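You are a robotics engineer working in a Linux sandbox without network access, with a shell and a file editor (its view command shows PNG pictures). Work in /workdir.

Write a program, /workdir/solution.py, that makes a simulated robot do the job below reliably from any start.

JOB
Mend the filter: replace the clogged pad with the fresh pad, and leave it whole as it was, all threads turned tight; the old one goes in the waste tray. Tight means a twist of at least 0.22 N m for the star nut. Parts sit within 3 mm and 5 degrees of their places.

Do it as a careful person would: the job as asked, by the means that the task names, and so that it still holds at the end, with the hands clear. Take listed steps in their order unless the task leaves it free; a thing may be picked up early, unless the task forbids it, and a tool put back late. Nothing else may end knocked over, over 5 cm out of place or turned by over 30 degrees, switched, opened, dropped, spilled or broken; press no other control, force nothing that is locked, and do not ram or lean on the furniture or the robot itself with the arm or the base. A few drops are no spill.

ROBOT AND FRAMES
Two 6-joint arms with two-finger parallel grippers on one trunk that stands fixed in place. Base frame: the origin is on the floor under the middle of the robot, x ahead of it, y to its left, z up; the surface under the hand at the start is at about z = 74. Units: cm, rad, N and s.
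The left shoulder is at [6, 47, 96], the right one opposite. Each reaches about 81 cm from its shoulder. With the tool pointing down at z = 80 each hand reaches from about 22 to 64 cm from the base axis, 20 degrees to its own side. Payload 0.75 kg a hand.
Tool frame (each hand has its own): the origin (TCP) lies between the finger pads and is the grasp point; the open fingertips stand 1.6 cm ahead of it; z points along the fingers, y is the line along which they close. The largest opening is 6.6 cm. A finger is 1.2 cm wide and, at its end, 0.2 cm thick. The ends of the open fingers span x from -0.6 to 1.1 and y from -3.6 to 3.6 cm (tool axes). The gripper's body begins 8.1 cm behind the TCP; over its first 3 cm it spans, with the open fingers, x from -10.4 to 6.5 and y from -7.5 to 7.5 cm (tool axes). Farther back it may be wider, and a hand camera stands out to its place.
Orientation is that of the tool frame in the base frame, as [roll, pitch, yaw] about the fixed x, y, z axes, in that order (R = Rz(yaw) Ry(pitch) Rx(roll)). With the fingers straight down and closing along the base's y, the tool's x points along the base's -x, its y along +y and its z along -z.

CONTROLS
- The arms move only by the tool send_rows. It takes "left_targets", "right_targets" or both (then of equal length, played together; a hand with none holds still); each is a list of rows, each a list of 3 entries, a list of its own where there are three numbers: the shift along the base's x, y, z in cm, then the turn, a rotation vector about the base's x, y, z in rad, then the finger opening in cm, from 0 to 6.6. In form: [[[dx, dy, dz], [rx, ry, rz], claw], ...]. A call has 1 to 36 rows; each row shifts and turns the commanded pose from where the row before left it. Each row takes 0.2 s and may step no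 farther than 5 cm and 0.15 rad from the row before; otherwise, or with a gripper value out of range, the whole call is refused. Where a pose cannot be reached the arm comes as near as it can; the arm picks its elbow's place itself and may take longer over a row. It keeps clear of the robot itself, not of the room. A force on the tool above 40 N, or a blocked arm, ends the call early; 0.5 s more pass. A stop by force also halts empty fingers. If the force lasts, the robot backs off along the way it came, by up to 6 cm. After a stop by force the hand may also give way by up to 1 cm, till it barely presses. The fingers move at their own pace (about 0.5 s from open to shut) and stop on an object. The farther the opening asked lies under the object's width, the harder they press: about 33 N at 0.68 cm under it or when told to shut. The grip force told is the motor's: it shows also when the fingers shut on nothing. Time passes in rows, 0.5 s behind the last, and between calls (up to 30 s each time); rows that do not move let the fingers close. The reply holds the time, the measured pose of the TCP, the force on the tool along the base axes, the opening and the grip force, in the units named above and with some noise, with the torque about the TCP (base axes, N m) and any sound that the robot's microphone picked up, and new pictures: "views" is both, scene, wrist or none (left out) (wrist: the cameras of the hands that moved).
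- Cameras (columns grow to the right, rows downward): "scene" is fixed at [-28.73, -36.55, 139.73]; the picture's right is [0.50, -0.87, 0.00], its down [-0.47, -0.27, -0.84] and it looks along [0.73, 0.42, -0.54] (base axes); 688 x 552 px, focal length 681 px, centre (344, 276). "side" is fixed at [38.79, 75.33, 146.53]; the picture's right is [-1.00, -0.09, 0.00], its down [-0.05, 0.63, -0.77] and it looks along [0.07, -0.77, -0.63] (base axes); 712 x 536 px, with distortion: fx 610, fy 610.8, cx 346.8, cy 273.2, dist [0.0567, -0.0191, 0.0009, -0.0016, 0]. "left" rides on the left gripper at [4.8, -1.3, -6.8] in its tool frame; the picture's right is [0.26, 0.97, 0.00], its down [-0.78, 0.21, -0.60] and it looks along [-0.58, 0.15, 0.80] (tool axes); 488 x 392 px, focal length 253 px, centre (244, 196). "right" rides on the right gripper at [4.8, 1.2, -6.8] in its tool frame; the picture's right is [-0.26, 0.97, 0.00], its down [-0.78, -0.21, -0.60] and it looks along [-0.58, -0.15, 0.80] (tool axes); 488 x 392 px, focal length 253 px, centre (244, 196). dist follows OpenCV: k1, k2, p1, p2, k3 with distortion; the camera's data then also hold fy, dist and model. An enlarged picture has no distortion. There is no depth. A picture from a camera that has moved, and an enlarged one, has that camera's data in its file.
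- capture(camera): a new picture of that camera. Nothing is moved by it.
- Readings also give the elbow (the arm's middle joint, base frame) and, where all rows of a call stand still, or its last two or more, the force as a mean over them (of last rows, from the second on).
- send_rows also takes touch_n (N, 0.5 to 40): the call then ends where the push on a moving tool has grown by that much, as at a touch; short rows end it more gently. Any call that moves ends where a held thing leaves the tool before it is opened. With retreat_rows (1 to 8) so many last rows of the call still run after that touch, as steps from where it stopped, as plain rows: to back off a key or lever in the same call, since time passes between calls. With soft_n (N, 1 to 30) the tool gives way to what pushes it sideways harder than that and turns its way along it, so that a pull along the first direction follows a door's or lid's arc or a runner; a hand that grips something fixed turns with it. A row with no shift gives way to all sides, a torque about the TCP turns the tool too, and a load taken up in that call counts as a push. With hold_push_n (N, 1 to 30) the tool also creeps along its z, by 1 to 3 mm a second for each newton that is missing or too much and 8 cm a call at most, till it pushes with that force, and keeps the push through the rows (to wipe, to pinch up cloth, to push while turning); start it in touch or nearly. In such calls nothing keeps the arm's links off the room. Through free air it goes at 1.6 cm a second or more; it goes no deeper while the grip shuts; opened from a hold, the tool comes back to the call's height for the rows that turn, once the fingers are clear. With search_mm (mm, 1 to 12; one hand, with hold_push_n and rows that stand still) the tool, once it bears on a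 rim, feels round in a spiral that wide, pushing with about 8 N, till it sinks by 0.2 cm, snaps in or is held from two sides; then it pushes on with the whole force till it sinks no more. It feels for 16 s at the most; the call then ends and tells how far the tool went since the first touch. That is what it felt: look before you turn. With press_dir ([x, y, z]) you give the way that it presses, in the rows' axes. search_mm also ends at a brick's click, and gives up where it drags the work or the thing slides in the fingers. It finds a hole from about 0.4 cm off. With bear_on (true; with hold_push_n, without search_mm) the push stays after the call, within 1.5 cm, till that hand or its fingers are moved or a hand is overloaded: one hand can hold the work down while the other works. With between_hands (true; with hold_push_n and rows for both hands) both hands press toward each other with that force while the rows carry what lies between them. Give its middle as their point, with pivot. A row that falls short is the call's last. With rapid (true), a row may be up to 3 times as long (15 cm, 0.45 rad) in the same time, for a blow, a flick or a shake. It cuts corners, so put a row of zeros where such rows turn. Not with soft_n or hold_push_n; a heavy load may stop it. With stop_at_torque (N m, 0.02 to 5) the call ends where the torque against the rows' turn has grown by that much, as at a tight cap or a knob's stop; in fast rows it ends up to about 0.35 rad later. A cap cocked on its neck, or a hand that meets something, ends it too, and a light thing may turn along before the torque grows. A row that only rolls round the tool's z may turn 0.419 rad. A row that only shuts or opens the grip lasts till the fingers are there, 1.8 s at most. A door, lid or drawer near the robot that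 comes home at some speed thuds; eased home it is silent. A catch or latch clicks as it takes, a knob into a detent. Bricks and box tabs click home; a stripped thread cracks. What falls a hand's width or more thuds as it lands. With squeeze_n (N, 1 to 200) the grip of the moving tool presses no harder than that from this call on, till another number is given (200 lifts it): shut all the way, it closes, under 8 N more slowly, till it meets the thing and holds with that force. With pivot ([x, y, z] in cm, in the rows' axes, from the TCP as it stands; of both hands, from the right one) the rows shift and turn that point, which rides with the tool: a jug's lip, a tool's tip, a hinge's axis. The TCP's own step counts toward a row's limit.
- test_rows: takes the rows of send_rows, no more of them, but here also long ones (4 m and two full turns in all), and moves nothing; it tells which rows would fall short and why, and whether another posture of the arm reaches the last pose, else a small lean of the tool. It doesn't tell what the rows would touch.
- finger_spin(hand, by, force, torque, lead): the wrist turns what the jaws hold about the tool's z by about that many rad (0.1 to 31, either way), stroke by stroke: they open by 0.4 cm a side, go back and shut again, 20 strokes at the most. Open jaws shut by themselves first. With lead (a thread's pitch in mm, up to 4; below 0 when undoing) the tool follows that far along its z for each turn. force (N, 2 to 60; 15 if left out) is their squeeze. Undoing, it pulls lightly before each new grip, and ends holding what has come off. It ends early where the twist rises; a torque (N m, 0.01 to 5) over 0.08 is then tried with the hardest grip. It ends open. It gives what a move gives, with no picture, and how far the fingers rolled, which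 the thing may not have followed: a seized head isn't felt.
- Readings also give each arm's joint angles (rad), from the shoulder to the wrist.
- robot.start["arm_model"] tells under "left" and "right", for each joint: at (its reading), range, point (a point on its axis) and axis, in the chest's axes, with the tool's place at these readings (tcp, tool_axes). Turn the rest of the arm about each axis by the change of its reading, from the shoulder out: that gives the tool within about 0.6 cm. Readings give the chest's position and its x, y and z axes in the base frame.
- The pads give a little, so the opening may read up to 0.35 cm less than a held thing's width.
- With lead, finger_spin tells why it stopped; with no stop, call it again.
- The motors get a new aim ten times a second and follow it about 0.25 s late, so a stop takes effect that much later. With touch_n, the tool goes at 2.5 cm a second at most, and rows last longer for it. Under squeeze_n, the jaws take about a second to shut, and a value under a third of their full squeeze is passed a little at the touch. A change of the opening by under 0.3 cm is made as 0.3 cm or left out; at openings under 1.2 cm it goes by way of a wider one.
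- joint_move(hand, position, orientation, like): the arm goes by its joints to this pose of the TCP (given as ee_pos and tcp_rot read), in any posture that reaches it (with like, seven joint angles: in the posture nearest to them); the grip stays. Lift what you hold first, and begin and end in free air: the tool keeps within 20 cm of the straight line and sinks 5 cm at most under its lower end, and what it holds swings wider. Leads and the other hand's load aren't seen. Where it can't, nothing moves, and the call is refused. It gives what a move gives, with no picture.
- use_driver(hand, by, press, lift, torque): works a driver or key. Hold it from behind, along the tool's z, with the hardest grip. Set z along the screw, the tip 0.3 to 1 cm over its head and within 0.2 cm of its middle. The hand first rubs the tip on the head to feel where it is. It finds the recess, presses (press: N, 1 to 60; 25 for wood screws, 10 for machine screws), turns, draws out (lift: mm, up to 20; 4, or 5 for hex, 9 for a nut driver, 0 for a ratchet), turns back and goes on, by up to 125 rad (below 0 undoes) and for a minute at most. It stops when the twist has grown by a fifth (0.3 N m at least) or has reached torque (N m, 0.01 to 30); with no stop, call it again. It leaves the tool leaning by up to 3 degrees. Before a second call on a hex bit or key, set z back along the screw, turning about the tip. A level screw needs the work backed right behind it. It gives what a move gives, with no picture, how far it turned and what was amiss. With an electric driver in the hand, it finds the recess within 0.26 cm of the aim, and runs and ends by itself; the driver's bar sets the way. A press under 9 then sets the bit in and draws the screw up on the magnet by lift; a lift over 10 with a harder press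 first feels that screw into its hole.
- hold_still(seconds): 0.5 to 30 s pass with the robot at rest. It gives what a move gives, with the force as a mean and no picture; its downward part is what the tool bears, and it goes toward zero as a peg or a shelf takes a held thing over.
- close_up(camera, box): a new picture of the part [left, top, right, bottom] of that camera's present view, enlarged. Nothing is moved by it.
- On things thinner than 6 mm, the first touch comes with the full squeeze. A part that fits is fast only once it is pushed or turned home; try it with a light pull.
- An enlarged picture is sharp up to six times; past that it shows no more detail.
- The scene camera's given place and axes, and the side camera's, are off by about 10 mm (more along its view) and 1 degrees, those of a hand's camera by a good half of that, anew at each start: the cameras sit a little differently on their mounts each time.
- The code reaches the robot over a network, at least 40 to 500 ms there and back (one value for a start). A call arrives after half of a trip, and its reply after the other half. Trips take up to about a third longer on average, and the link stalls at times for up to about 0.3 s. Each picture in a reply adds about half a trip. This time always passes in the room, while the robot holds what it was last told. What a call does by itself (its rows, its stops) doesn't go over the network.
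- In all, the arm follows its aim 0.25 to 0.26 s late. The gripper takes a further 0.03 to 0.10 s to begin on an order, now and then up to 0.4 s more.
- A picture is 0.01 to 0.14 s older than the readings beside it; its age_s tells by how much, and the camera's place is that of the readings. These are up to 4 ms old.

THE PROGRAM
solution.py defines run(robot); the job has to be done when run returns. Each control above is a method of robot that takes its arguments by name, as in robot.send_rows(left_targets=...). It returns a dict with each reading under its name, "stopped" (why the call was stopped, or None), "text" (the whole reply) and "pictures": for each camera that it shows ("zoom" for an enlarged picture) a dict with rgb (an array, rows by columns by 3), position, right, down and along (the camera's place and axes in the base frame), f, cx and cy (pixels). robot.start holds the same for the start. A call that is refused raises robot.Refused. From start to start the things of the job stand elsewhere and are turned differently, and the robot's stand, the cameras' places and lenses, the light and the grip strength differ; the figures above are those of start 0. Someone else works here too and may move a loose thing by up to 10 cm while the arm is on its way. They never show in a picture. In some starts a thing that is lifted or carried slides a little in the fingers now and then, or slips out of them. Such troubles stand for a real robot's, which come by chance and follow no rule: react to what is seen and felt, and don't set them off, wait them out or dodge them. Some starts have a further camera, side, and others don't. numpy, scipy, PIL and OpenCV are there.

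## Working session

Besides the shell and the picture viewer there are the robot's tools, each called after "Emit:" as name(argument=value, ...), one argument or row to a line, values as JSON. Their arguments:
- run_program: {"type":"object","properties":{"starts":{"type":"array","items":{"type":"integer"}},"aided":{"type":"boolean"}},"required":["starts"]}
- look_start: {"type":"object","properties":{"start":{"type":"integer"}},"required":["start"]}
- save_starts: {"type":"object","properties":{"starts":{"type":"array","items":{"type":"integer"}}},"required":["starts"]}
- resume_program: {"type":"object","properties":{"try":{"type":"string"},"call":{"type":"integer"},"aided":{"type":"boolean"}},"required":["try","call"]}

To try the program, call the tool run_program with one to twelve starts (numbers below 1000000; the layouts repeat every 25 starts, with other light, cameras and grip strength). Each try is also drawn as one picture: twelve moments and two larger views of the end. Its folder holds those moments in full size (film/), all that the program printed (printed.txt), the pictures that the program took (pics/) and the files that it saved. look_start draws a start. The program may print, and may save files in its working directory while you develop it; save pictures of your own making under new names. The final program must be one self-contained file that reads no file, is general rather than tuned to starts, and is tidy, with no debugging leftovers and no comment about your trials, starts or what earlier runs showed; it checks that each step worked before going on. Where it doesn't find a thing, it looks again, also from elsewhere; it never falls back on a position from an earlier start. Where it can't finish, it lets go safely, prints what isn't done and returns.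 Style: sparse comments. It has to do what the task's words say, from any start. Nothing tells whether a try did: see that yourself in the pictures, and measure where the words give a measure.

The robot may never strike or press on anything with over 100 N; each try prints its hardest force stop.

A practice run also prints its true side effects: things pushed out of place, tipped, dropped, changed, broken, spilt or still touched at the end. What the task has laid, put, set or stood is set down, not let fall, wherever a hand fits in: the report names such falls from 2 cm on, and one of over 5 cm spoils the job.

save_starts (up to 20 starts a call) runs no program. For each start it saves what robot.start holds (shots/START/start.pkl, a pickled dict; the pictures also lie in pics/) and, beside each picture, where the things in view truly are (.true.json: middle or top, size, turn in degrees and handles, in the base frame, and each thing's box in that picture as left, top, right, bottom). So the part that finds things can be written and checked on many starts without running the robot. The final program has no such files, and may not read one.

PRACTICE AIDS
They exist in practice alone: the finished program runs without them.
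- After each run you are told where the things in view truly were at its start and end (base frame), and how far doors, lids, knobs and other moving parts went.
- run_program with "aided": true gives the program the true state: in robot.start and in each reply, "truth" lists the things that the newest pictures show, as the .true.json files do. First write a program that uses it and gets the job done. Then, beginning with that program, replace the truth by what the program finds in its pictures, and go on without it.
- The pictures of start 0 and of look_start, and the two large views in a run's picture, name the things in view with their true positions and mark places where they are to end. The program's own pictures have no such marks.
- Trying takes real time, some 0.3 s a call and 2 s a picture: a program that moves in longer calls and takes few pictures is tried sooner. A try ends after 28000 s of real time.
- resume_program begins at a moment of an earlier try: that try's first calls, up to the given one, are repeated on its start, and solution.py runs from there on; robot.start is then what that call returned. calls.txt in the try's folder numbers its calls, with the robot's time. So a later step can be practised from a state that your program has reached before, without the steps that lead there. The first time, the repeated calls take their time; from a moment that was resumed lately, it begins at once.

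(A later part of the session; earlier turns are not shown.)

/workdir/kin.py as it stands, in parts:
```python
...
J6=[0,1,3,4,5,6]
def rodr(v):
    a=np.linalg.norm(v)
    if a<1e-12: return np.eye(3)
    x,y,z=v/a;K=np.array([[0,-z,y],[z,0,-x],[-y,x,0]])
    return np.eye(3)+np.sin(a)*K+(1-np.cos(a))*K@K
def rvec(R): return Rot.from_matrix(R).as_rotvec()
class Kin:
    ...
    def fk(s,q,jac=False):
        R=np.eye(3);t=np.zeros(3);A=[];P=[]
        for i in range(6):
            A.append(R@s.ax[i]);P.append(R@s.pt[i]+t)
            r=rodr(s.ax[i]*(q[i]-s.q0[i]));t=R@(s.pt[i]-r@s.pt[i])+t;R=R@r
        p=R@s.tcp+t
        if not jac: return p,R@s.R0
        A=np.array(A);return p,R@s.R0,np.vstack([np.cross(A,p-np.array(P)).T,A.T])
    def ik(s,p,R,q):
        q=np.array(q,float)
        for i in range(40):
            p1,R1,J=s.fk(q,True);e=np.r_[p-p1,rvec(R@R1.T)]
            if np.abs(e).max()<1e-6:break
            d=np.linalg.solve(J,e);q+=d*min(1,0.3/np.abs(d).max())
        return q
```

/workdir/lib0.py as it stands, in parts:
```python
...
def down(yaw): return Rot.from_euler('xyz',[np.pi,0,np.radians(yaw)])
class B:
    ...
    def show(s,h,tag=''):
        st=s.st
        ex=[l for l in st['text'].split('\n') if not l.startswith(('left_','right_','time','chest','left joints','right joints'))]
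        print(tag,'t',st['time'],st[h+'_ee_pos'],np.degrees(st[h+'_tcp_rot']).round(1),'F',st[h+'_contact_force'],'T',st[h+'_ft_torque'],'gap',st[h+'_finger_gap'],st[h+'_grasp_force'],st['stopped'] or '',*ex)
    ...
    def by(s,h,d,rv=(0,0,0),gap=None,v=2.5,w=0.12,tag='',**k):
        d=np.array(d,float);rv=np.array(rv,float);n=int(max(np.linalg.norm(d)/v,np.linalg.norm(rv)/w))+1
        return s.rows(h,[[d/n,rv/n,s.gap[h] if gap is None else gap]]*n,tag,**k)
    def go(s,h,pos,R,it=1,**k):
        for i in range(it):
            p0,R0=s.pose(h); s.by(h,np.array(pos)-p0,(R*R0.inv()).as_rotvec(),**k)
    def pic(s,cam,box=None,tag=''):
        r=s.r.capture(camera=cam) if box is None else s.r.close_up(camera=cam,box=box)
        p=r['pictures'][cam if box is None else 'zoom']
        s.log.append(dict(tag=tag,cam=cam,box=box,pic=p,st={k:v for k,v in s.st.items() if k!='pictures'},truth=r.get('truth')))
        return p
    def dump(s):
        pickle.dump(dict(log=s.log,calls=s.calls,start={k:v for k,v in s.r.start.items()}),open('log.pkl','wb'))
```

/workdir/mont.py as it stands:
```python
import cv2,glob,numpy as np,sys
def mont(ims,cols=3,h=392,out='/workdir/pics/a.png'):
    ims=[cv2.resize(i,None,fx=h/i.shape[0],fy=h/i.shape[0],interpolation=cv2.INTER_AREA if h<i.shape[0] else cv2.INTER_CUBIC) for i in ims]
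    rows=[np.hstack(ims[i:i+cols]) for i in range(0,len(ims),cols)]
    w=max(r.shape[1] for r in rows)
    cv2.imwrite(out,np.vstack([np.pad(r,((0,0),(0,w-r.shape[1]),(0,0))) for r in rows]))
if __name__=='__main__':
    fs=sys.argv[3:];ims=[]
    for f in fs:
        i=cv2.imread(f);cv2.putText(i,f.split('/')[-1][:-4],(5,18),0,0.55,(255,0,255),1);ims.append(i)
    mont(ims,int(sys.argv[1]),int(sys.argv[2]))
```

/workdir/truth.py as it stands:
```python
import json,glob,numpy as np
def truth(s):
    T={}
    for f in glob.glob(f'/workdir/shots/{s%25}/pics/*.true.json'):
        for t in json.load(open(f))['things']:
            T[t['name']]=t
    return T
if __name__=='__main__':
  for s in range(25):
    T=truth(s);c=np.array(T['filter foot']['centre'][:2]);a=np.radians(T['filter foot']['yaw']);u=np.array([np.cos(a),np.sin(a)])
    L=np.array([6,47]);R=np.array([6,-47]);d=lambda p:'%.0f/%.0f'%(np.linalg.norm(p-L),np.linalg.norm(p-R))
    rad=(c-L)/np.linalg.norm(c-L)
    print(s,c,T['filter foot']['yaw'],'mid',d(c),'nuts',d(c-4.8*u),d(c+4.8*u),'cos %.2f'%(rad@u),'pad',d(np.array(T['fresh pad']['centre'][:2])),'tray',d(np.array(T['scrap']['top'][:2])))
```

```bash
cd /workdir; cat > vis.py <<'E'
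import numpy as np, cv2
from kin import rodr, rvec
def pose(R=np.eye(3),p=(0,0,0)):
    T=np.eye(4);T[:3,:3]=R;T[:3,3]=p;return T
def rotz(a): return rodr(np.array([0,0,a],float))
def inv(T): return pose(T[:3,:3].T,-T[:3,:3].T@T[:3,3])
def mv(T,P): return np.asarray(P,float)@T[:3,:3].T+T[:3,3]
class View:
    def __init__(s,pic):
        s.rgb=pic['rgb'];s.f,s.c=pic['f'],np.array([pic['cx'],pic['cy']])-0.5
        R=np.array([pic['right'],pic['down'],pic['along']]).T;u,_,v=np.linalg.svd(R)
        s.T=pose(u@v,pic['position'])
        s.img=cv2.GaussianBlur(np.log(s.rgb.astype(np.float32)+25),(0,0),0.7)
    def px(s,Pc): return s.f*Pc[...,:2]/np.maximum(Pc[...,2:],1e-3)+s.c
    def sample(s,uv,img=None):
        uv=uv.astype(np.float32);sh=uv.shape[:-1];uv=uv.reshape(sh[0],-1,2)
        return cv2.remap(s.img if img is None else img,uv[...,0],uv[...,1],cv2.INTER_LINEAR,borderMode=cv2.BORDER_REPLICATE).reshape(*sh,-1)
def box(l,w,z0,z1,x=0,y=0): return np.array([[x-l/2,y-w/2,z0],[x+l/2,y+w/2,z1]])
def box_edges(b,step=0.5):
    P=[];D=[]
    for a in range(3):
        L=b[1,a]-b[0,a];n=int(L/step)
        for i in(0,1):
            for j in(0,1):
                p=np.zeros((n,3));p[:,a]=b[0,a]+(np.arange(n)+.5)*L/max(n,1);p[:,(a+1)%3]=b[i,(a+1)%3];p[:,(a+2)%3]=b[j,(a+2)%3]
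                P.append(p);D.append(np.tile(np.eye(3)[a],(n,1)))
    return np.vstack(P),np.vstack(D)
def ring(x,y,z,r,n=20):
    a=np.arange(n)*2*np.pi/n
    return np.c_[x+r*np.cos(a),y+r*np.sin(a),z+0*a],np.c_[-np.sin(a),np.cos(a),0*a]
def hidden(P,eye,boxes):
    d=eye-P;d=np.where(np.abs(d)<1e-9,1e-9,d);out=np.zeros(len(P),bool)
    for b in boxes:
        t0=(b[0]+.02-P)/d;t1=(b[1]-.02-P)/d
        lo=np.minimum(t0,t1).max(1);hi=np.maximum(t0,t1).min(1)
        out|=(lo<hi)&(hi>0)&(lo<1)
    return out
def fit(v,T,P,D,boxes,reach=(12,9,6,4,3,2,2,1.5),mask=None,dbg=None):
    """T: object in camera"""
    for r in reach:
        eye=inv(T)[:3,3];Pc=mv(T,P);uv=v.px(Pc);h,w=v.rgb.shape[:2]
        ok=~hidden(P,eye,boxes)&(Pc[:,2]>1)&(uv>3).all(1)&(uv<[w-4,h-4]).all(1)
        if mask is not None: ok[ok]&=~mask[uv[ok,1].astype(int),uv[ok,0].astype(int)]
        Pc,uv=Pc[ok],uv[ok];t=v.px(Pc+.01*D[ok]@T[:3,:3].T)-uv;t/=np.linalg.norm(t,axis=1)[:,None]+1e-12;n=t[:,::-1]*[1,-1]
        k=np.arange(-int(2*r+2),int(2*r+2)+.1,.5)
        pr=v.sample(uv[:,None,None]+k[None,:,None,None]*n[:,None,None]+np.array([-1.5,0,1.5])[None,None,:,None]*t[:,None,None]).mean(2)
        g=np.linalg.norm(pr[:,2:]-pr[:,:-2],axis=2);k=k[1:-1]
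        pk=np.zeros_like(g);pk[:,1:-1]=(g[:,1:-1]>g[:,2:])&(g[:,1:-1]>=g[:,:-2])
        sc=pk*g/(g+.1)*np.exp(-.5*(k/r)**2);i=np.clip(sc.argmax(1),1,len(k)-2);a=np.arange(len(i))
        e=k[i]+.25*(g[a,i-1]-g[a,i+1])/np.minimum(g[a,i-1]-2*g[a,i]+g[a,i+1],-1e-6)
        w0=(g[a,i]**2/(g[a,i]**2+.05**2))*(sc[a,i]>0)
        gp=v.f/Pc[:,2:]*np.c_[n,-(n*Pc[:,:2]).sum(1)/Pc[:,2]]
        J=np.c_[np.cross(Pc-T[:3,3],gp),gp];x=np.zeros(6)
        for it in range(5):
            W=w0/(1+((e-J@x)/(r*.3))**2)**2
            x=np.linalg.solve((J.T*W)@J+np.diag([300.]*3+[1.]*3)*(r/3)**2,J.T@(W*e))
        T=pose(rodr(x[:3])@T[:3,:3],T[:3,3]+x[3:])
    if dbg is not None: dbg.update(uv=uv,e=e-J@x,W=W,n=n,P=P[ok])
    return T,W.sum()/len(W)
def draw(v,T,P,boxes,k=2,img=None,col=(0,255,255)):
    if img is None: img=cv2.resize(v.rgb[...,::-1],None,fx=k,fy=k,interpolation=cv2.INTER_CUBIC)
    for u in v.px(mv(T,P[~hidden(P,inv(T)[:3,3],boxes)])):
        if np.abs(u).max()<5000: cv2.circle(img,tuple(((u+.5)*k-.5).round().astype(int)),1 if k>1 else 0,col,-1)
    return img
def red_blobs(rgb):
    f=cv2.GaussianBlur(rgb.astype(np.float32),(0,0),.8)+1
    m=((f[...,0]>1.8*f[...,1])&(f[...,0]>1.8*f[...,2])&(f[...,0]>50)&(f[...,1]<1.5*f[...,2]+8)).astype(np.uint8)
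    cs,_=cv2.findContours(m,cv2.RETR_EXTERNAL,cv2.CHAIN_APPROX_NONE);out=[]
    for c in cs:
        M=cv2.moments(cv2.convexHull(c))
        if M['m00']>20: out.append((M['m00'],np.array([M['m10'],M['m01']])/M['m00']))
    return sorted(out,key=lambda x:-x[0])
E
cat > cal1.py <<'E'
import pickle,sys
from vis import *
from truth import truth
from mont import mont
from scipy.optimize import least_squares
np.set_printoptions(precision=2,suppress=True,linewidth=200)
BX=[box(20,12,0,1.0),box(12.4,5.8,3.5,4.4),box(12.4,5,4.4,5.8),box(12.4,5.8,5.8,7.2),box(12.4,5,7.2,8.1),box(12.4,5.8,8.1,9.5)]
E=[box_edges(b) for b in BX]+[ring(x,0,11.7,.44) for x in(-4.8,4.8)]
P=np.vstack([e[0] for e in E]);D=np.vstack([e[1] for e in E])
OC=BX+[box(3.6,3.6,10,11.69,x) for x in(-4.8,4.8)]
if __name__=='__main__':
  ims=[];res={}
  for s in (0,7,12):
    L=pickle.load(open(f'runs/006_start{s}/log.pkl','rb'))['log'];t=truth(s)['filter foot']
    F=pose(rotz(np.radians(t['yaw'])),t['centre'][:2]+[74])
    for i,l in enumerate(L):
        if l['box']:continue
        v=View(l['pic']);T=inv(v.T)@F
        bl=np.array([b[1] for b in red_blobs(v.rgb)[:2]]);N=np.array([[-4.8,0,11.2],[4.8,0,11.2]]);u=v.px(mv(T,N))
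        if np.abs(u-bl).sum()>np.abs(u-bl[::-1]).sum():bl=bl[::-1]
        tool=pose(np.eye(3),mv(inv(v.T),l['st']['left_ee_pos']))
        mk=lambda x:tool@pose(rodr(x[:3]),x[3:])@inv(tool)@T
        x=least_squares(lambda x:np.r_[(v.px(mv(mk(x),N))-bl).ravel()/2,x[:3]/.05,x[3:]/.6],np.zeros(6),loss='soft_l1').x
        mask=cv2.dilate(cv2.morphologyEx((v.rgb.max(2)<50).astype(np.uint8),cv2.MORPH_OPEN,np.ones((9,9))),np.ones((7,7)))>0
        best=max((fit(v,mk(x)@pose(p=(0,0,11))@pose(rodr(np.array([a,0,0])))@pose(p=(0,0,-11)),P,D,OC,mask=mask,reach=(6,6,4,4,3,2,2,1.5,1.5)) for a in(-.06,-.03,0,.03,.06)),key=lambda r:r[1])
        T1,q=best
        C=F@inv(T1);Er=C@inv(v.T);p=np.array(l['st']['left_ee_pos'])
        if i<17:print(s,i,'q %.2f'%q,'dp',mv(Er,p)-p,'dr',np.degrees(rvec(Er[:3,:3])))
        res[s,i]=(C,q,l['st'],v.T)
        if s==0 and i in(0,2,3,5,6,8):ims.append(draw(v,T1,P,OC)[:500,150:850])
  mont(ims,3,500);pickle.dump(res,open('cal1.pkl','wb'))
E
python3 cal1.py
```

```text
0 0 q 0.37 dp [-0.13  0.25  0.61] dr [0.03 0.89 0.83]
0 1 q 0.42 dp [-0.34  0.47  0.91] dr [-0.07  0.41  1.29]
0 2 q 0.39 dp [0.27 0.54 0.76] dr [-2.36  4.38  1.06]
0 3 q 0.52 dp [-0.66 -0.14  0.53] dr [-0.66  0.41  0.77]
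0 4 q 0.45 dp [-0.42  0.    0.62] dr [-1.25  1.04  0.63]
0 5 q 0.61 dp [-0.79 -0.05  0.47] dr [-0.57 -0.16  0.71]
0 6 q 0.41 dp [-0.72 -0.17  0.58] dr [-0.46  0.14  0.71]
0 7 q 0.52 dp [-0.18 -0.46  0.06] dr [-0.73  1.74  0.71]
0 8 q 0.43 dp [-0.18 -0.73  0.76] dr [-0.84 -0.74  0.68]
0 9 q 0.57 dp [-0.02 -1.05  0.91] dr [-0.68  0.24  0.88]
0 10 q 0.51 dp [-0.61 -0.35  0.54] dr [-0.7  0.5  0.8]
0 11 q 0.39 dp [-0.17  0.28  0.61] dr [0.02 0.89 0.81]
0 12 q 0.56 dp [0.27 0.12 0.47] dr [0.12 0.64 0.61]
0 13 q 0.29 dp [-0.31 -0.6   0.29] dr [ 1.56 -2.38  1.54]
0 14 q 0.44 dp [-0.27  0.42  0.71] dr [0.14 0.34 0.91]
0 15 q 0.47 dp [-0.12  0.25  0.53] dr [-0.23  0.8   0.69]
0 16 q 0.52 dp [-0.62  0.05  0.51] dr [-0.61  0.54  0.74]
7 0 q 0.58 dp [-0.27 -0.18  0.15] dr [0.35 0.55 5.92]
7 1 q 0.68 dp [-0.27 -0.27  0.06] dr [0.47 0.51 5.83]
7 2 q 0.53 dp [-0.17 -0.3   0.08] dr [-0.26 -0.1   5.92]
7 3 q 0.56 dp [ 0.17 -0.32  0.07] dr [-0.14  0.04  5.8 ]
7 4 q 0.50 dp [ 0.66 -0.58  0.3 ] dr [0.98 1.59 5.81]
7 5 q 0.62 dp [ 0.21 -0.32  0.09] dr [-0.21  0.24  5.68]
7 6 q 0.54 dp [ 0.15 -0.47  0.1 ] dr [ 0.45 -0.08  6.05]
7 7 q 0.51 dp [ 0.38 -0.2   0.33] dr [0.02 0.35 5.61]
7 8 q 0.54 dp [0.36 0.06 0.2 ] dr [0.6  0.05 6.18]
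7 9 q 0.37 dp [-0.25 -1.03  2.78] dr [-0.76 -1.23  6.36]
7 10 q 0.50 dp [0.33 0.05 0.35] dr [-1.19  0.75  5.7 ]
7 11 q 0.49 dp [-0.22 -0.01  0.13] dr [0.   0.67 5.92]
7 12 q 0.59 dp [-0.24  0.2   0.14] dr [0.43 0.67 5.77]
7 13 q 0.46 dp [-0.13  0.41 -0.11] dr [0.59 0.73 5.79]
7 14 q 0.63 dp [-0.29 -0.23  0.01] dr [0.31 0.48 5.75]
7 15 q 0.58 dp [-0.2  -0.09  0.13] dr [0.04 0.7  5.79]
7 16 q 0.59 dp [-0.03 -0.32  0.08] dr [-0.48 -0.31  5.87]
12 0 q 0.47 dp [ 0.02 -0.1   0.5 ] dr [ 2.02 -2.07 -2.57]
12 1 q 0.08 dp [-3.06  2.67  7.91] dr [-5.2  11.07 38.25]
12 2 q 0.47 dp [ 0.19 -0.23  0.32] dr [ 2.05 -1.75 -2.55]
12 3 q 0.57 dp [0.11 0.03 0.04] dr [ 2.09 -1.6  -2.54]
12 4 q 0.49 dp [0.63 0.18 0.28] dr [ 0.6  -0.19 -2.16]
12 5 q 0.49 dp [-0.02  0.04  0.06] dr [ 2.46 -2.01 -1.87]
12 6 q 0.47 dp [ 0.12 -0.08  0.25] dr [ 2.92 -1.48 -2.31]
12 7 q 0.43 dp [-0.2   0.24  0.01] dr [ 0.96 -1.74 -2.56]
12 8 q 0.44 dp [-0.21 -0.38  0.28] dr [ 2.13 -1.5  -2.53]
12 9 q 0.40 dp [-0.38 -0.19  0.09] dr [ 1.04 -1.93 -2.61]
12 10 q 0.55 dp [0.03 0.1  0.02] dr [ 1.84 -1.34 -2.69]
12 11 q 0.47 dp [-0.01 -0.15  0.36] dr [ 1.99 -2.05 -2.7 ]
12 12 q 0.50 dp [ 0.29 -0.36  0.13] dr [ 0.6  -0.5  -2.63]
12 13 q 0.31 dp [-0.4  -0.75 -0.2 ] dr [ 2.34 -2.98 -2.23]
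12 14 q 0.44 dp [ 0.01 -0.25  0.29] dr [ 2.62 -2.47 -2.28]
12 15 q 0.53 dp [0.85 0.76 0.1 ] dr [-6.14  1.43 -2.83]
12 16 q 0.51 dp [ 0.25 -0.05  0.05] dr [ 2.14 -1.48 -2.41]
```

View /workdir/pics/a.png

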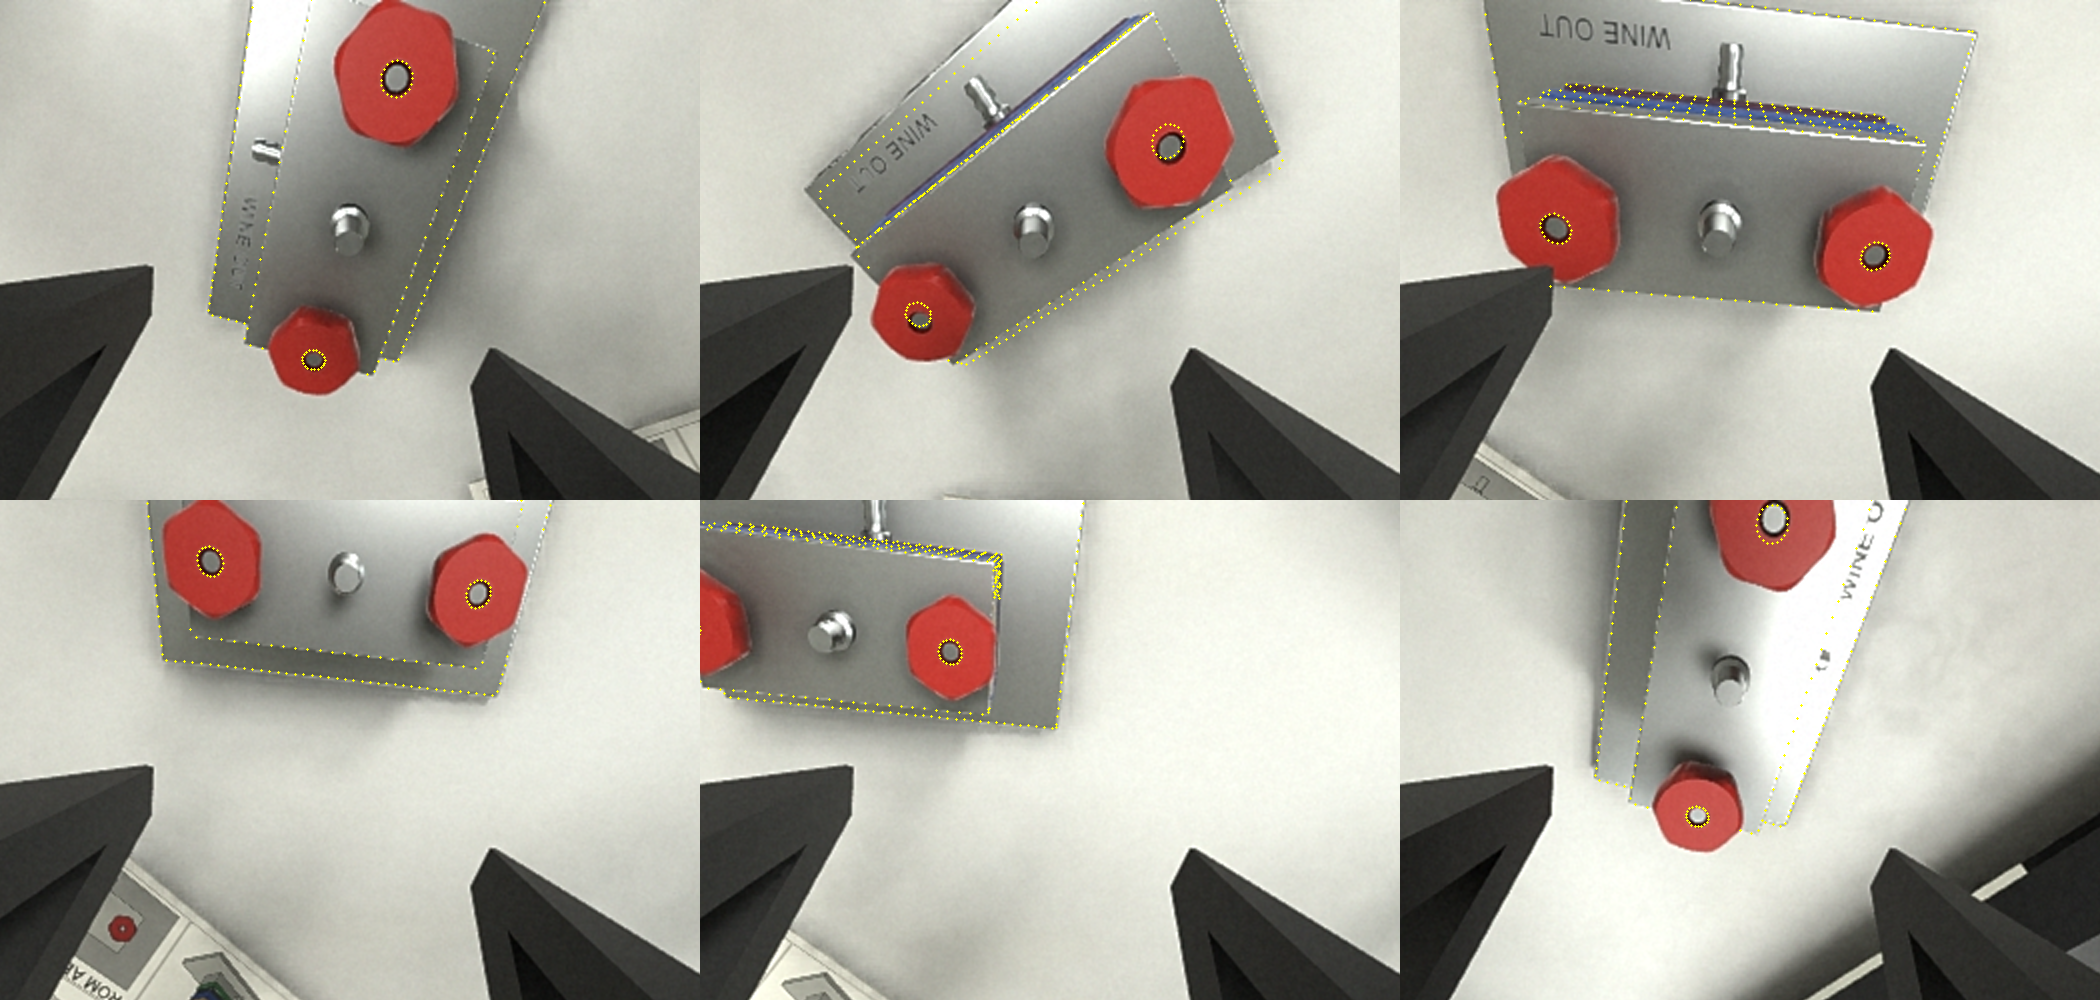

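```bash
cd /workdir; cat > cal2.py <<'E'
import pickle,sys
from cal1 import *
from kin import *
from scipy.spatial.transform import Rotation as Rot
res=pickle.load(open('cal1.pkl','rb'))
def e6(x): return pose(rodr(x[:3]),x[3:])
for s in (0,7,12):
    Dd=pickle.load(open(f'runs/006_start{s}/log.pkl','rb'));L=Dd['log'];K=Kin(Dd['start'],'left');t=truth(s)['filter foot']
    F0=pose(rotz(np.radians(t['yaw'])),t['centre'][:2]+[74])
    O=[]
    for i,l in enumerate(L):
        if l['box']:continue
        st=l['st'];v=View(l['pic']);Tt=pose(Rot.from_euler('xyz',st['left_tcp_rot']).as_matrix(),st['left_ee_pos'])
        M=inv(Tt)@v.T
        if i==0:M0=M;print(M[:3,3])
        Tt=v.T@inv(M0)
        q=K.ik(Tt[:3,3],Tt[:3,:3],np.array(st['left_joint angles'])[J6])
        mask=cv2.dilate(cv2.morphologyEx((v.rgb.max(2)<40).astype(np.uint8),cv2.MORPH_OPEN,np.ones((9,9))),np.ones((7,7)))>0
        O.append(dict(q=q,v=v,mask=mask,T=inv(res[s,i][0])@F0,w=res[s,i][1]))
    def pred(x,o):
        p,R=K.fk(o['q']+x[:6]);return inv(pose(R,p)@M0@e6(x[6:12]))@F0@pose(rotz(x[12]),(0,0,0))
    def err(x,o):
        Er=inv(pred(x,o))@o['T'];return np.r_[rvec(Er[:3,:3]),mv(Er,[0,0,9.5])-[0,0,9.5]]
    x=np.zeros(13)
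    for it in range(3):
        f=lambda x:np.r_[np.concatenate([err(x,o)/[.005,.005,.003,.05,.05,.1] for o in O]),x/([.05]*6+[.01]*3+[.5]*3+[.005])]
        x=least_squares(f,x,loss='cauchy').x
        if it<2:
            for o in O:o['T'],o['w']=fit(o['v'],pred(x,o),P,D,OC,mask=o['mask'],reach=(4,3,2,2,1.5,1.5,1.5))
    print(s,'dq',np.degrees(x[:6]),'mount',np.degrees(x[6:9]),M0[:3,:3]@x[9:12])
    E=np.array([np.r_[err(x,o)*([57.3]*3+[1]*3),o['w']] for o in O]);print(E.std(0))
    if s==7:print(E)
E
python3 cal2.py
```

```text
[ 4.75 -1.16 -6.82]
0 dq [ 0.14  0.08 -0.26  0.35  0.19 -0.12] mount [ 0.41 -0.19 -0.17] [ 0.39  0.27 -0.49]
[0.29 0.16 0.11 0.05 0.04 0.07 0.06]
[ 4.84 -1.25 -6.79]
7 dq [-0.15  0.4  -0.26  0.18  0.25  5.85] mount [-0.39 -0.19 -0.17] [-0.19 -0.27 -0.25]
[0.26 0.23 0.1  0.05 0.02 0.05 0.05]
[[ 0.11 -0.33 -0.09  0.02  0.02 -0.05  0.58]
 [ 0.13 -0.47 -0.03  0.    0.    0.02  0.67]
 [-0.45 -0.05 -0.1  -0.01 -0.    0.01  0.53]
 [-0.33  0.07  0.12 -0.01 -0.    0.    0.62]
 [ 0.49 -0.2   0.05  0.04 -0.    0.12  0.51]
 [ 0.12  0.19  0.1  -0.01 -0.01 -0.04  0.62]
 [ 0.17 -0.56 -0.2   0.02 -0.    0.06  0.57]
 [ 0.34  0.26  0.09  0.04 -0.02  0.07  0.5 ]
 [ 0.08 -0.2  -0.33 -0.16  0.03 -0.1   0.58]
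 [ 0.34  0.21  0.03 -0.14  0.05 -0.17  0.62]
 [-0.25  0.13  0.13 -0.02 -0.01  0.03  0.55]
 [ 0.09 -0.41 -0.15  0.01  0.02 -0.03  0.52]
 [ 0.06 -0.01  0.06  0.03  0.01 -0.03  0.59]
 [ 0.13  0.33 -0.02  0.   -0.02 -0.01  0.59]
 [ 0.04 -0.36  0.08 -0.04 -0.03  0.06  0.62]
 [ 0.17  0.06  0.06  0.04 -0.01  0.    0.58]
 [-0.4   0.02 -0.06  0.   -0.   -0.01  0.59]
 [-0.17  0.04 -0.02 -0.01  0.01  0.02  0.61]
 [-0.34  0.08 -0.01 -0.   -0.01 -0.    0.55]
 [ 0.23  0.08  0.05 -0.01 -0.01 -0.02  0.54]
 [-0.31 -0.02 -0.05  0.01  0.    0.04  0.6 ]
 [-0.38  0.05 -0.03 -0.   -0.01 -0.02  0.49]
 [-0.17  0.1   0.01 -0.01  0.01  0.    0.6 ]
 [-0.4   0.09 -0.03 -0.02 -0.02 -0.    0.5 ]
 [ 0.17 -0.12  0.   -0.04  0.01 -0.03  0.48]
 [ 0.19  0.11  0.09  0.01 -0.   -0.01  0.51]]
[ 4.58 -1.16 -6.8 ]
12 dq [ 1.33 -0.1   0.47 -2.55 -0.79 -1.51] mount [0.07 0.3  0.29] [-0.32  0.12 -0.15]
[0.23 0.34 0.2  0.09 0.04 0.19 0.07]
```

```bash
cd /workdir; cat > solution.py <<'E'
import sys; sys.path.insert(0,'/workdir')
from lib0 import *
from kin import *
def run(robot):
    b=B(robot);h='left'
    b.by('right',[-3,-15,0],tag=None)
    b.go(h,[35,35,90],down(150),it=1,tag=None)
    for g in (6.6,5,3.3,1.5,0):
        b.by(h,[0,0,0],gap=g,tag=None);b.pic(h,tag='finger')
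    b.by(h,[0,0,0],gap=3.3,tag=None);b.pic(h,[150,110,310,238],'fz')
    b.pic('side',[330,100,700,400])
    b.by(h,[0,0,0],gap=5.,tag=None)
    for y in (118,):
        b.go(h,[38.1,14.0,90],down(y),it=2,tag=None)
        b.go(h,[38.1,14.0,85.3],down(y),it=3)
        b.pic(h);b.pic('scene',[220,200,400,380])
    for i in range(6):
        b.st=robot.finger_spin(hand=h,by=-6.28,force=20,lead=-1.25);b.show(h,'spin')
        print([(t['centre'],t['yaw'],t['tilt']) for t in b.pic('scene',[220,200,400,380]) and b.log[-1]['truth'] if t['name'] in('star nut','filter foot')])
    b.pic(h)
    b.dump()
E
```

```text
(no output)
```

Emit:
run_program(
  starts=[0],
  aided=true,
)

```text
start 0: the program ran to its end; ended at 241 s after 36 calls; force stops 0; side effects: sf head is still touched; sf nut0 is still touched; picture: runs/009_start0/film.png
truly, at the start (base frame, cm): filter foot middle [39.9, 10.0, 79.7], turned -62.0 degrees; fresh pad middle [39.6, -30.1, 74.4], turned -148.0 degrees; collector plate middle [39.9, 10.0, 79.1], turned -62.0 degrees; feed plate middle [39.9, 10.0, 80.5], turned -62.0 degrees; coarse pad middle [39.9, 10.0, 81.6], turned -62.0 degrees; head plate middle [39.9, 10.0, 83.9], turned -62.0 degrees; star nut middle [37.7, 14.3, 84.6], turned -62.0 degrees; star nut middle [42.2, 5.8, 84.6], turned -62.0 degrees; clogged pad middle [39.9, 10.0, 77.9], turned -62.0 degrees; scrap top [57.0, -25.0, 74.4], turned -90.0 degrees; waste tray middle [57.0, -25.0, 75.4], turned -90.0 degrees
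truly, at the end (base frame, cm): filter foot middle [39.9, 10.0, 79.7], turned -62.0 degrees; fresh pad middle [39.6, -30.1, 74.4], turned -148.0 degrees; collector plate middle [39.9, 10.0, 79.1], turned -62.0 degrees; feed plate middle [39.9, 10.0, 80.5], turned -62.0 degrees; coarse pad middle [39.9, 10.0, 81.6], turned -62.0 degrees; head plate middle [39.9, 10.0, 83.9], turned -62.0 degrees; star nut middle [37.7, 14.3, 84.7], turned -113.0 degrees; star nut middle [42.2, 5.8, 84.6], turned -62.0 degrees; clogged pad middle [39.9, 10.0, 77.9], turned -62.0 degrees; scrap top [57.0, -25.0, 74.4], turned -90.0 degrees; waste tray middle [57.0, -25.0, 75.4], turned -90.0 degrees; filter leaflet middle [78.0, 16.7, 87.3], turned -109.0 degrees
 t 18.8 [38.37, 13.79, 86.47] [179.6   1.  117.6] F [1.7, -0.7, 2.1] T [0.09, 0.02, 0.02] gap 5.0 0.1 
 t 19.7 [38.17, 14.02, 85.17] [179.9   0.1 117.8] F [-0.6, 1.0, 1.4] T [-0.12, -0.02, -0.04] gap 5.0 0.2 
 t 20.6 [38.01, 14.07, 85.12] [-180.    -0.3  118.3] F [-1.3, 2.2, 1.8] T [-0.06, -0.11, -0.11] gap 5.0 0.1 
spin t 58.8 [38.24, 14.14, 86.16] [ 179.4    0.4 -153.6] F [0.1, -0.3, 1.9] T [-0.19, -0.09, -0.06] gap 6.55 0.0 the force on the tool changed by as much as was asked; the commanded pose is now the measured one stopped: the force on the tool changed by as much as was asked; the commanded pose is now the measured one fingers rolled: -2.967 strokes: 2
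[([39.9, 10.0, 79.7], -62.0, 0), ([37.7, 14.3, 84.6], 107.0, 0), ([42.2, 5.8, 84.6], -62.0, 0)]
spin t 92.1 [37.59, 14.73, 85.71] [179.2   1.4 -49.7] F [-5.8, 3.4, -0.1] T [0.21, -0.34, -0.05] gap 3.51 18.0 the arm has no room for the strokes fingers rolled: -1.1 strokes: 4 stopped: the arm has no room for the strokes
[([39.9, 10.0, 79.7], -62.0, 0), ([37.7, 14.3, 84.7], 164.0, 0), ([42.2, 5.8, 84.6], -62.0, 0)]
spin t 159.3 [37.87, 14.49, 85.73] [178.4   0.6 -76.9] F [0.1, 0.1, 1.2] T [0.0, 0.06, -0.06] gap 6.55 0.1  fingers rolled: -1.169 strokes: 3
[([39.9, 10.0, 79.7], -62.0, 0), ([37.7, 14.3, 84.7], -127.0, 0), ([42.2, 5.8, 84.6], -63.0, 0)]
spin t 235.7 [38.45, 14.6, 84.96] [178.8   1.4 -48.8] F [4.9, -3.3, 0.3] T [0.14, -0.09, -0.13] gap 4.52 32.6 the grip shut on nothing fingers rolled: -0.035 strokes: 3 stopped: the grip shut on nothing
[([39.9, 10.0, 79.7], -62.0, 0), ([37.7, 14.3, 84.7], -124.0, 0), ([42.2, 5.8, 84.6], -62.0, 0)]
spin t 238.1 [38.51, 14.53, 84.97] [178.8   1.1 -48.8] F [7.0, -4.6, -0.3] T [0.17, -0.07, -0.16] gap 4.48 18.9 the jaws are shut, and hold nothing fingers rolled: 0.0 strokes: 0 stopped: the jaws are shut, and hold nothing
[([39.9, 10.0, 79.7], -62.0, 0), ([37.7, 14.3, 84.7], -121.0, 0), ([42.2, 5.8, 84.6], -62.0, 0)]
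spin t 240.6 [38.62, 14.42, 84.95] [179.    0.7 -48.9] F [7.1, -5.2, -1.1] T [0.16, -0.02, -0.12] gap 4.43 19.9 the jaws are shut, and hold nothing fingers rolled: 0.0 strokes: 0 stopped: the jaws are shut, and hold nothing
[([39.9, 10.0, 79.7], -62.0, 0), ([37.7, 14.3, 84.7], -115.0, 0), ([42.2, 5.8, 84.6], -62.0, 0)]
```

```bash
cd /workdir; python3 - <<'E'
import pickle
from mont import mont
L=pickle.load(open(f'/workdir/runs/009_start0/log.pkl','rb'))['log']
mont([L[i]['pic']['rgb'][...,::-1] for i in (5,6,7,8,9,10,11,12,15)],3,380)
E
```

```text
(no output)
```

View /workdir/pics/a.png

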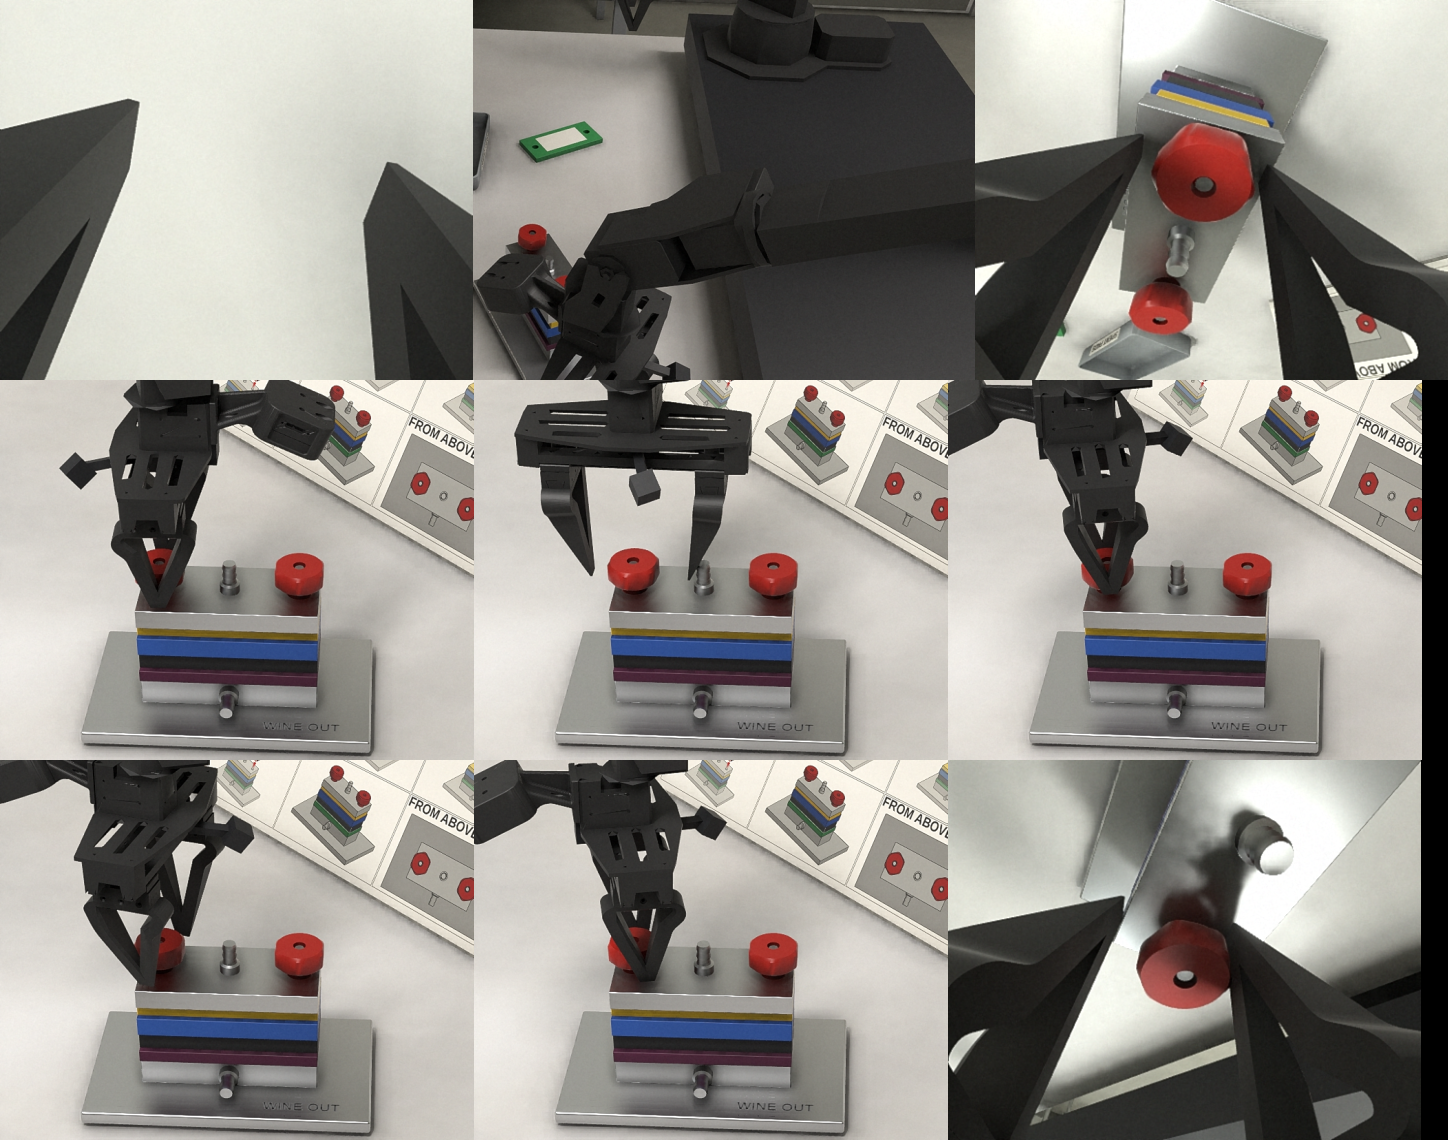

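```bash
cd /workdir
cat > orth.py <<'E'
import pickle
from vis import *
from mont import mont
ims=[]
for s,c in [(17,'scene'),(12,'scene'),(2,'side'),(14,'side')]:
    p=pickle.load(open(f'shots/{s}/start.pkl','rb'))['pictures'][c];v=View(p)
    X,Y=np.meshgrid(np.arange(100,0,-.25),np.arange(80,-70,-.25),indexing='ij')
    uv=v.px(mv(inv(v.T),np.stack([X,Y,X*0+74],-1)))
    im=cv2.remap(v.rgb[...,::-1].copy(),*uv.astype(np.float32).transpose(2,0,1),cv2.INTER_LINEAR)
    im[::40,::4]=(255,0,255);im[::4,::40]=(255,0,255);ims.append(im)
mont(ims,2,400)
# pedestal edge: print camera data
E
python3 orth.py
```

```text
(no output)
```

View /workdir/pics/a.png

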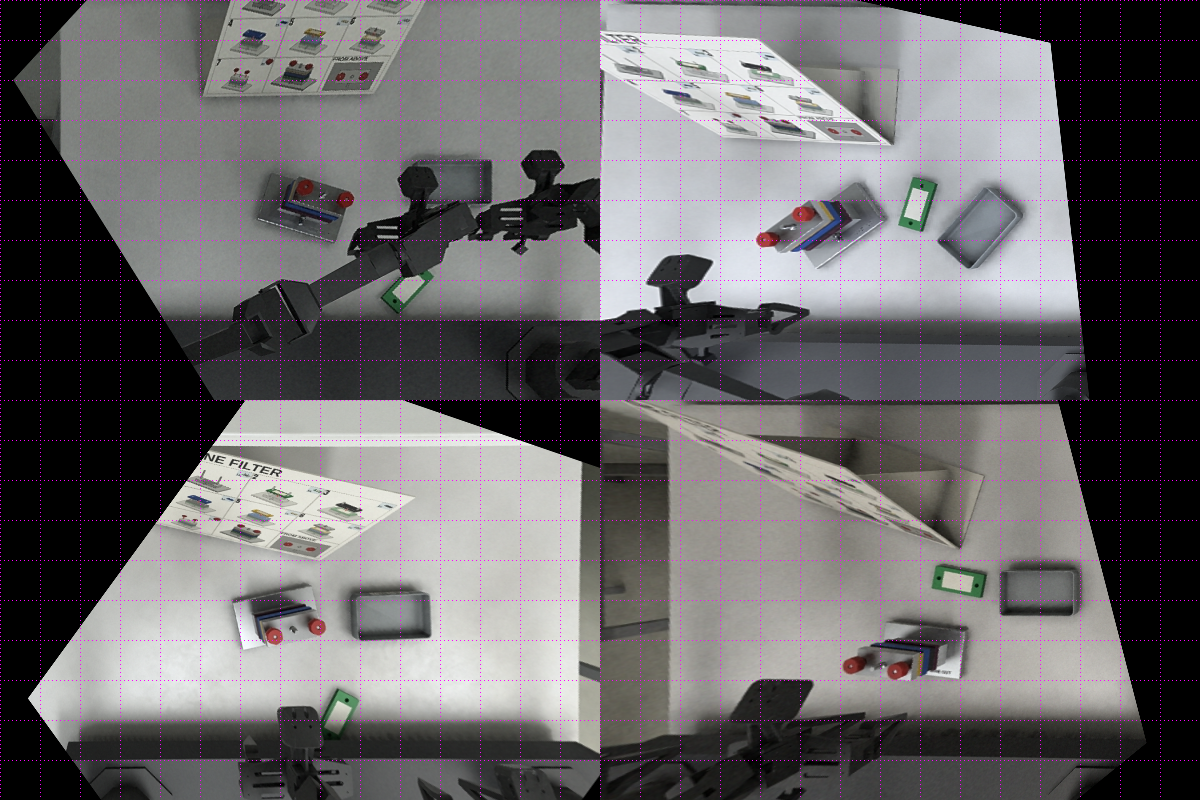

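```bash
cd /workdir; cat > fing.py <<'E'
import pickle
from vis import *
from mont import mont
from scipy.spatial.transform import Rotation as Rot
from scipy.optimize import least_squares
np.set_printoptions(precision=2,suppress=True,linewidth=200)
L=pickle.load(open('runs/009_start0/log.pkl','rb'))['log']
pts=[]
for l in L[:4]:
    v=View(l['pic']);g=l['st']['left_finger_gap'];st=l['st']
    M=inv(pose(Rot.from_euler('xyz',st['left_tcp_rot']).as_matrix(),st['left_ee_pos']))@v.T
    im=cv2.resize(v.rgb.mean(2),None,fx=4,fy=4,interpolation=cv2.INTER_CUBIC)
    m=cv2.morphologyEx((im<125).astype(np.uint8),cv2.MORPH_OPEN,np.ones((3,3)))[:4*300]
    cs=sorted(cv2.findContours(m,cv2.RETR_EXTERNAL,cv2.CHAIN_APPROX_NONE)[0],key=lambda c:-cv2.contourArea(c))[:2]
    print(g)
    for c in sorted(cs,key=lambda c:c[:,0,0].mean()): print(((cv2.approxPolyDP(c,3,True)[:,0]+.5)/4-.5).round(1).tolist())
print(M)
E
python3 fing.py
```

```text
6.59
[[19.1, 93.9], [14.4, 105.1], [12.1, 106.9], [11.6, 110.1], [9.9, 111.4], [7.4, 118.4], [-0.4, 130.9], [-0.4, 299.4], [71.9, 299.4], [150.1, 157.1], [150.6, 133.1], [146.6, 132.4], [96.9, 138.6], [82.6, 128.9], [83.9, 131.4], [93.1, 137.9], [92.9, 138.9], [86.1, 139.6], [84.1, 140.9]]
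[[319.1, 174.4], [309.9, 192.4], [328.1, 299.4], [383.9, 299.4], [361.1, 254.6], [365.4, 258.1], [399.9, 299.4], [487.4, 299.4], [487.4, 275.9], [322.1, 173.9]]
5.0
[[18.4, 94.6], [8.6, 113.1], [8.6, 114.9], [-0.4, 129.9], [-0.4, 276.6], [2.9, 276.6], [11.1, 273.4], [29.1, 269.6], [29.6, 270.6], [4.1, 299.4], [105.6, 299.4], [170.1, 163.9], [171.9, 155.9], [173.1, 139.1], [167.4, 137.9], [108.4, 147.9], [98.1, 141.4], [87.1, 132.1], [84.4, 131.4], [76.6, 123.9], [73.9, 123.4], [71.4, 119.9], [66.4, 117.6], [60.1, 111.4], [49.6, 104.9], [44.9, 99.9], [42.1, 99.4], [36.4, 93.9], [34.4, 93.9], [39.4, 98.9], [93.4, 139.4], [105.9, 147.4], [105.4, 148.4], [96.1, 150.9], [20.6, 95.1]]
[[301.1, 169.1], [291.9, 189.9], [306.1, 299.4], [362.9, 299.4], [350.1, 273.9], [346.9, 264.9], [372.1, 299.4], [487.4, 299.4], [487.4, 279.9], [478.9, 278.9], [468.9, 275.6], [456.9, 269.6], [304.9, 170.1]]
3.31
[[18.1, 94.9], [17.6, 97.9], [15.9, 99.6], [15.9, 102.4], [14.1, 103.4], [11.6, 110.1], [4.9, 121.1], [4.9, 123.1], [-0.4, 130.4], [-0.4, 166.1], [1.9, 167.9], [-0.4, 168.6], [-0.4, 183.6], [3.9, 186.1], [2.9, 187.1], [-0.4, 186.9], [-0.4, 269.9], [2.6, 270.1], [3.1, 271.6], [6.1, 271.4], [4.6, 269.1], [7.6, 268.9], [8.9, 270.9], [10.6, 270.9], [9.9, 272.6], [12.1, 271.6], [14.6, 272.6], [13.6, 270.6], [14.9, 268.4], [38.4, 271.6], [28.4, 299.4], [139.1, 299.4], [192.6, 166.6], [195.9, 144.1], [188.9, 144.1], [129.1, 158.9], [120.1, 160.1], [112.4, 163.1], [100.1, 155.6], [98.6, 157.1], [107.9, 161.6], [107.1, 163.1], [54.1, 176.9], [26.9, 159.9], [26.4, 157.6], [38.9, 148.1], [41.9, 147.1], [54.1, 156.1], [58.4, 157.9], [56.4, 155.9], [56.9, 153.4], [54.6, 152.4], [52.9, 148.1], [55.1, 147.1], [48.6, 141.4], [47.9, 138.9], [48.9, 137.1], [51.1, 137.1], [52.1, 135.9], [46.6, 130.9], [48.1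, 128.9], [49.9, 130.1], [54.4, 126.4], [56.6, 127.4], [58.4, 125.9], [69.4, 133.6], [70.1, 133.1]]
[[280.1, 165.4], [272.9, 183.9], [281.9, 299.4], [487.4, 299.4], [487.4, 280.1], [446.9, 273.1], [431.9, 267.9], [283.6, 165.1]]
1.5
[[18.1, 95.1], [15.4, 102.1], [-0.4, 131.1], [-0.4, 184.4], [12.9, 191.9], [-0.4, 195.6], [-0.4, 274.1], [1.4, 275.4], [-0.4, 277.6], [-0.4, 280.4], [3.6, 276.6], [8.1, 277.4], [9.1, 276.1], [13.4, 276.4], [14.4, 279.9], [16.4, 281.1], [16.9, 277.6], [20.4, 278.9], [24.4, 277.9], [25.9, 279.4], [32.1, 278.9], [33.1, 280.4], [35.4, 279.9], [38.6, 281.9], [42.4, 280.9], [44.4, 282.4], [46.6, 281.6], [46.6, 283.6], [48.9, 282.9], [52.9, 284.6], [55.6, 283.9], [55.9, 285.6], [58.9, 284.9], [63.4, 285.9], [66.9, 288.1], [68.1, 287.4], [69.9, 290.4], [71.1, 288.1], [73.4, 287.9], [76.4, 289.1], [77.4, 290.9], [79.4, 289.6], [84.4, 291.9], [87.6, 291.4], [88.9, 292.9], [91.9, 293.1], [92.9, 291.9], [99.9, 295.9], [102.4, 294.6], [104.9, 297.4], [105.9, 295.1], [107.1, 297.1], [106.9, 299.4], [112.1, 297.6], [112.9, 299.4], [124.1, 299.4], [124.6, 298.1], [125.1, 299.4], [173.1, 299.4], [214.6, 173.9], [219.6, 149.9], [216.6, 148.9], [141.4, 173.9], [136.6, 171.9], [138.4, 173.6], [137.9, 174.6], [130.9, 177.1]]
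[[258.1, 160.1], [251.9, 179.1], [254.6, 299.4], [482.1, 299.4], [467.6, 284.9], [447.9, 273.1], [430.6, 268.9], [406.4, 265.1], [391.1, 258.4], [361.9, 235.1], [261.9, 159.9]]
[[ 0.26 -0.78 -0.58  4.72]
 [ 0.97  0.21  0.15 -1.18]
 [-0.   -0.6   0.8  -6.8 ]
 [ 0.    0.    0.    1.  ]]
```

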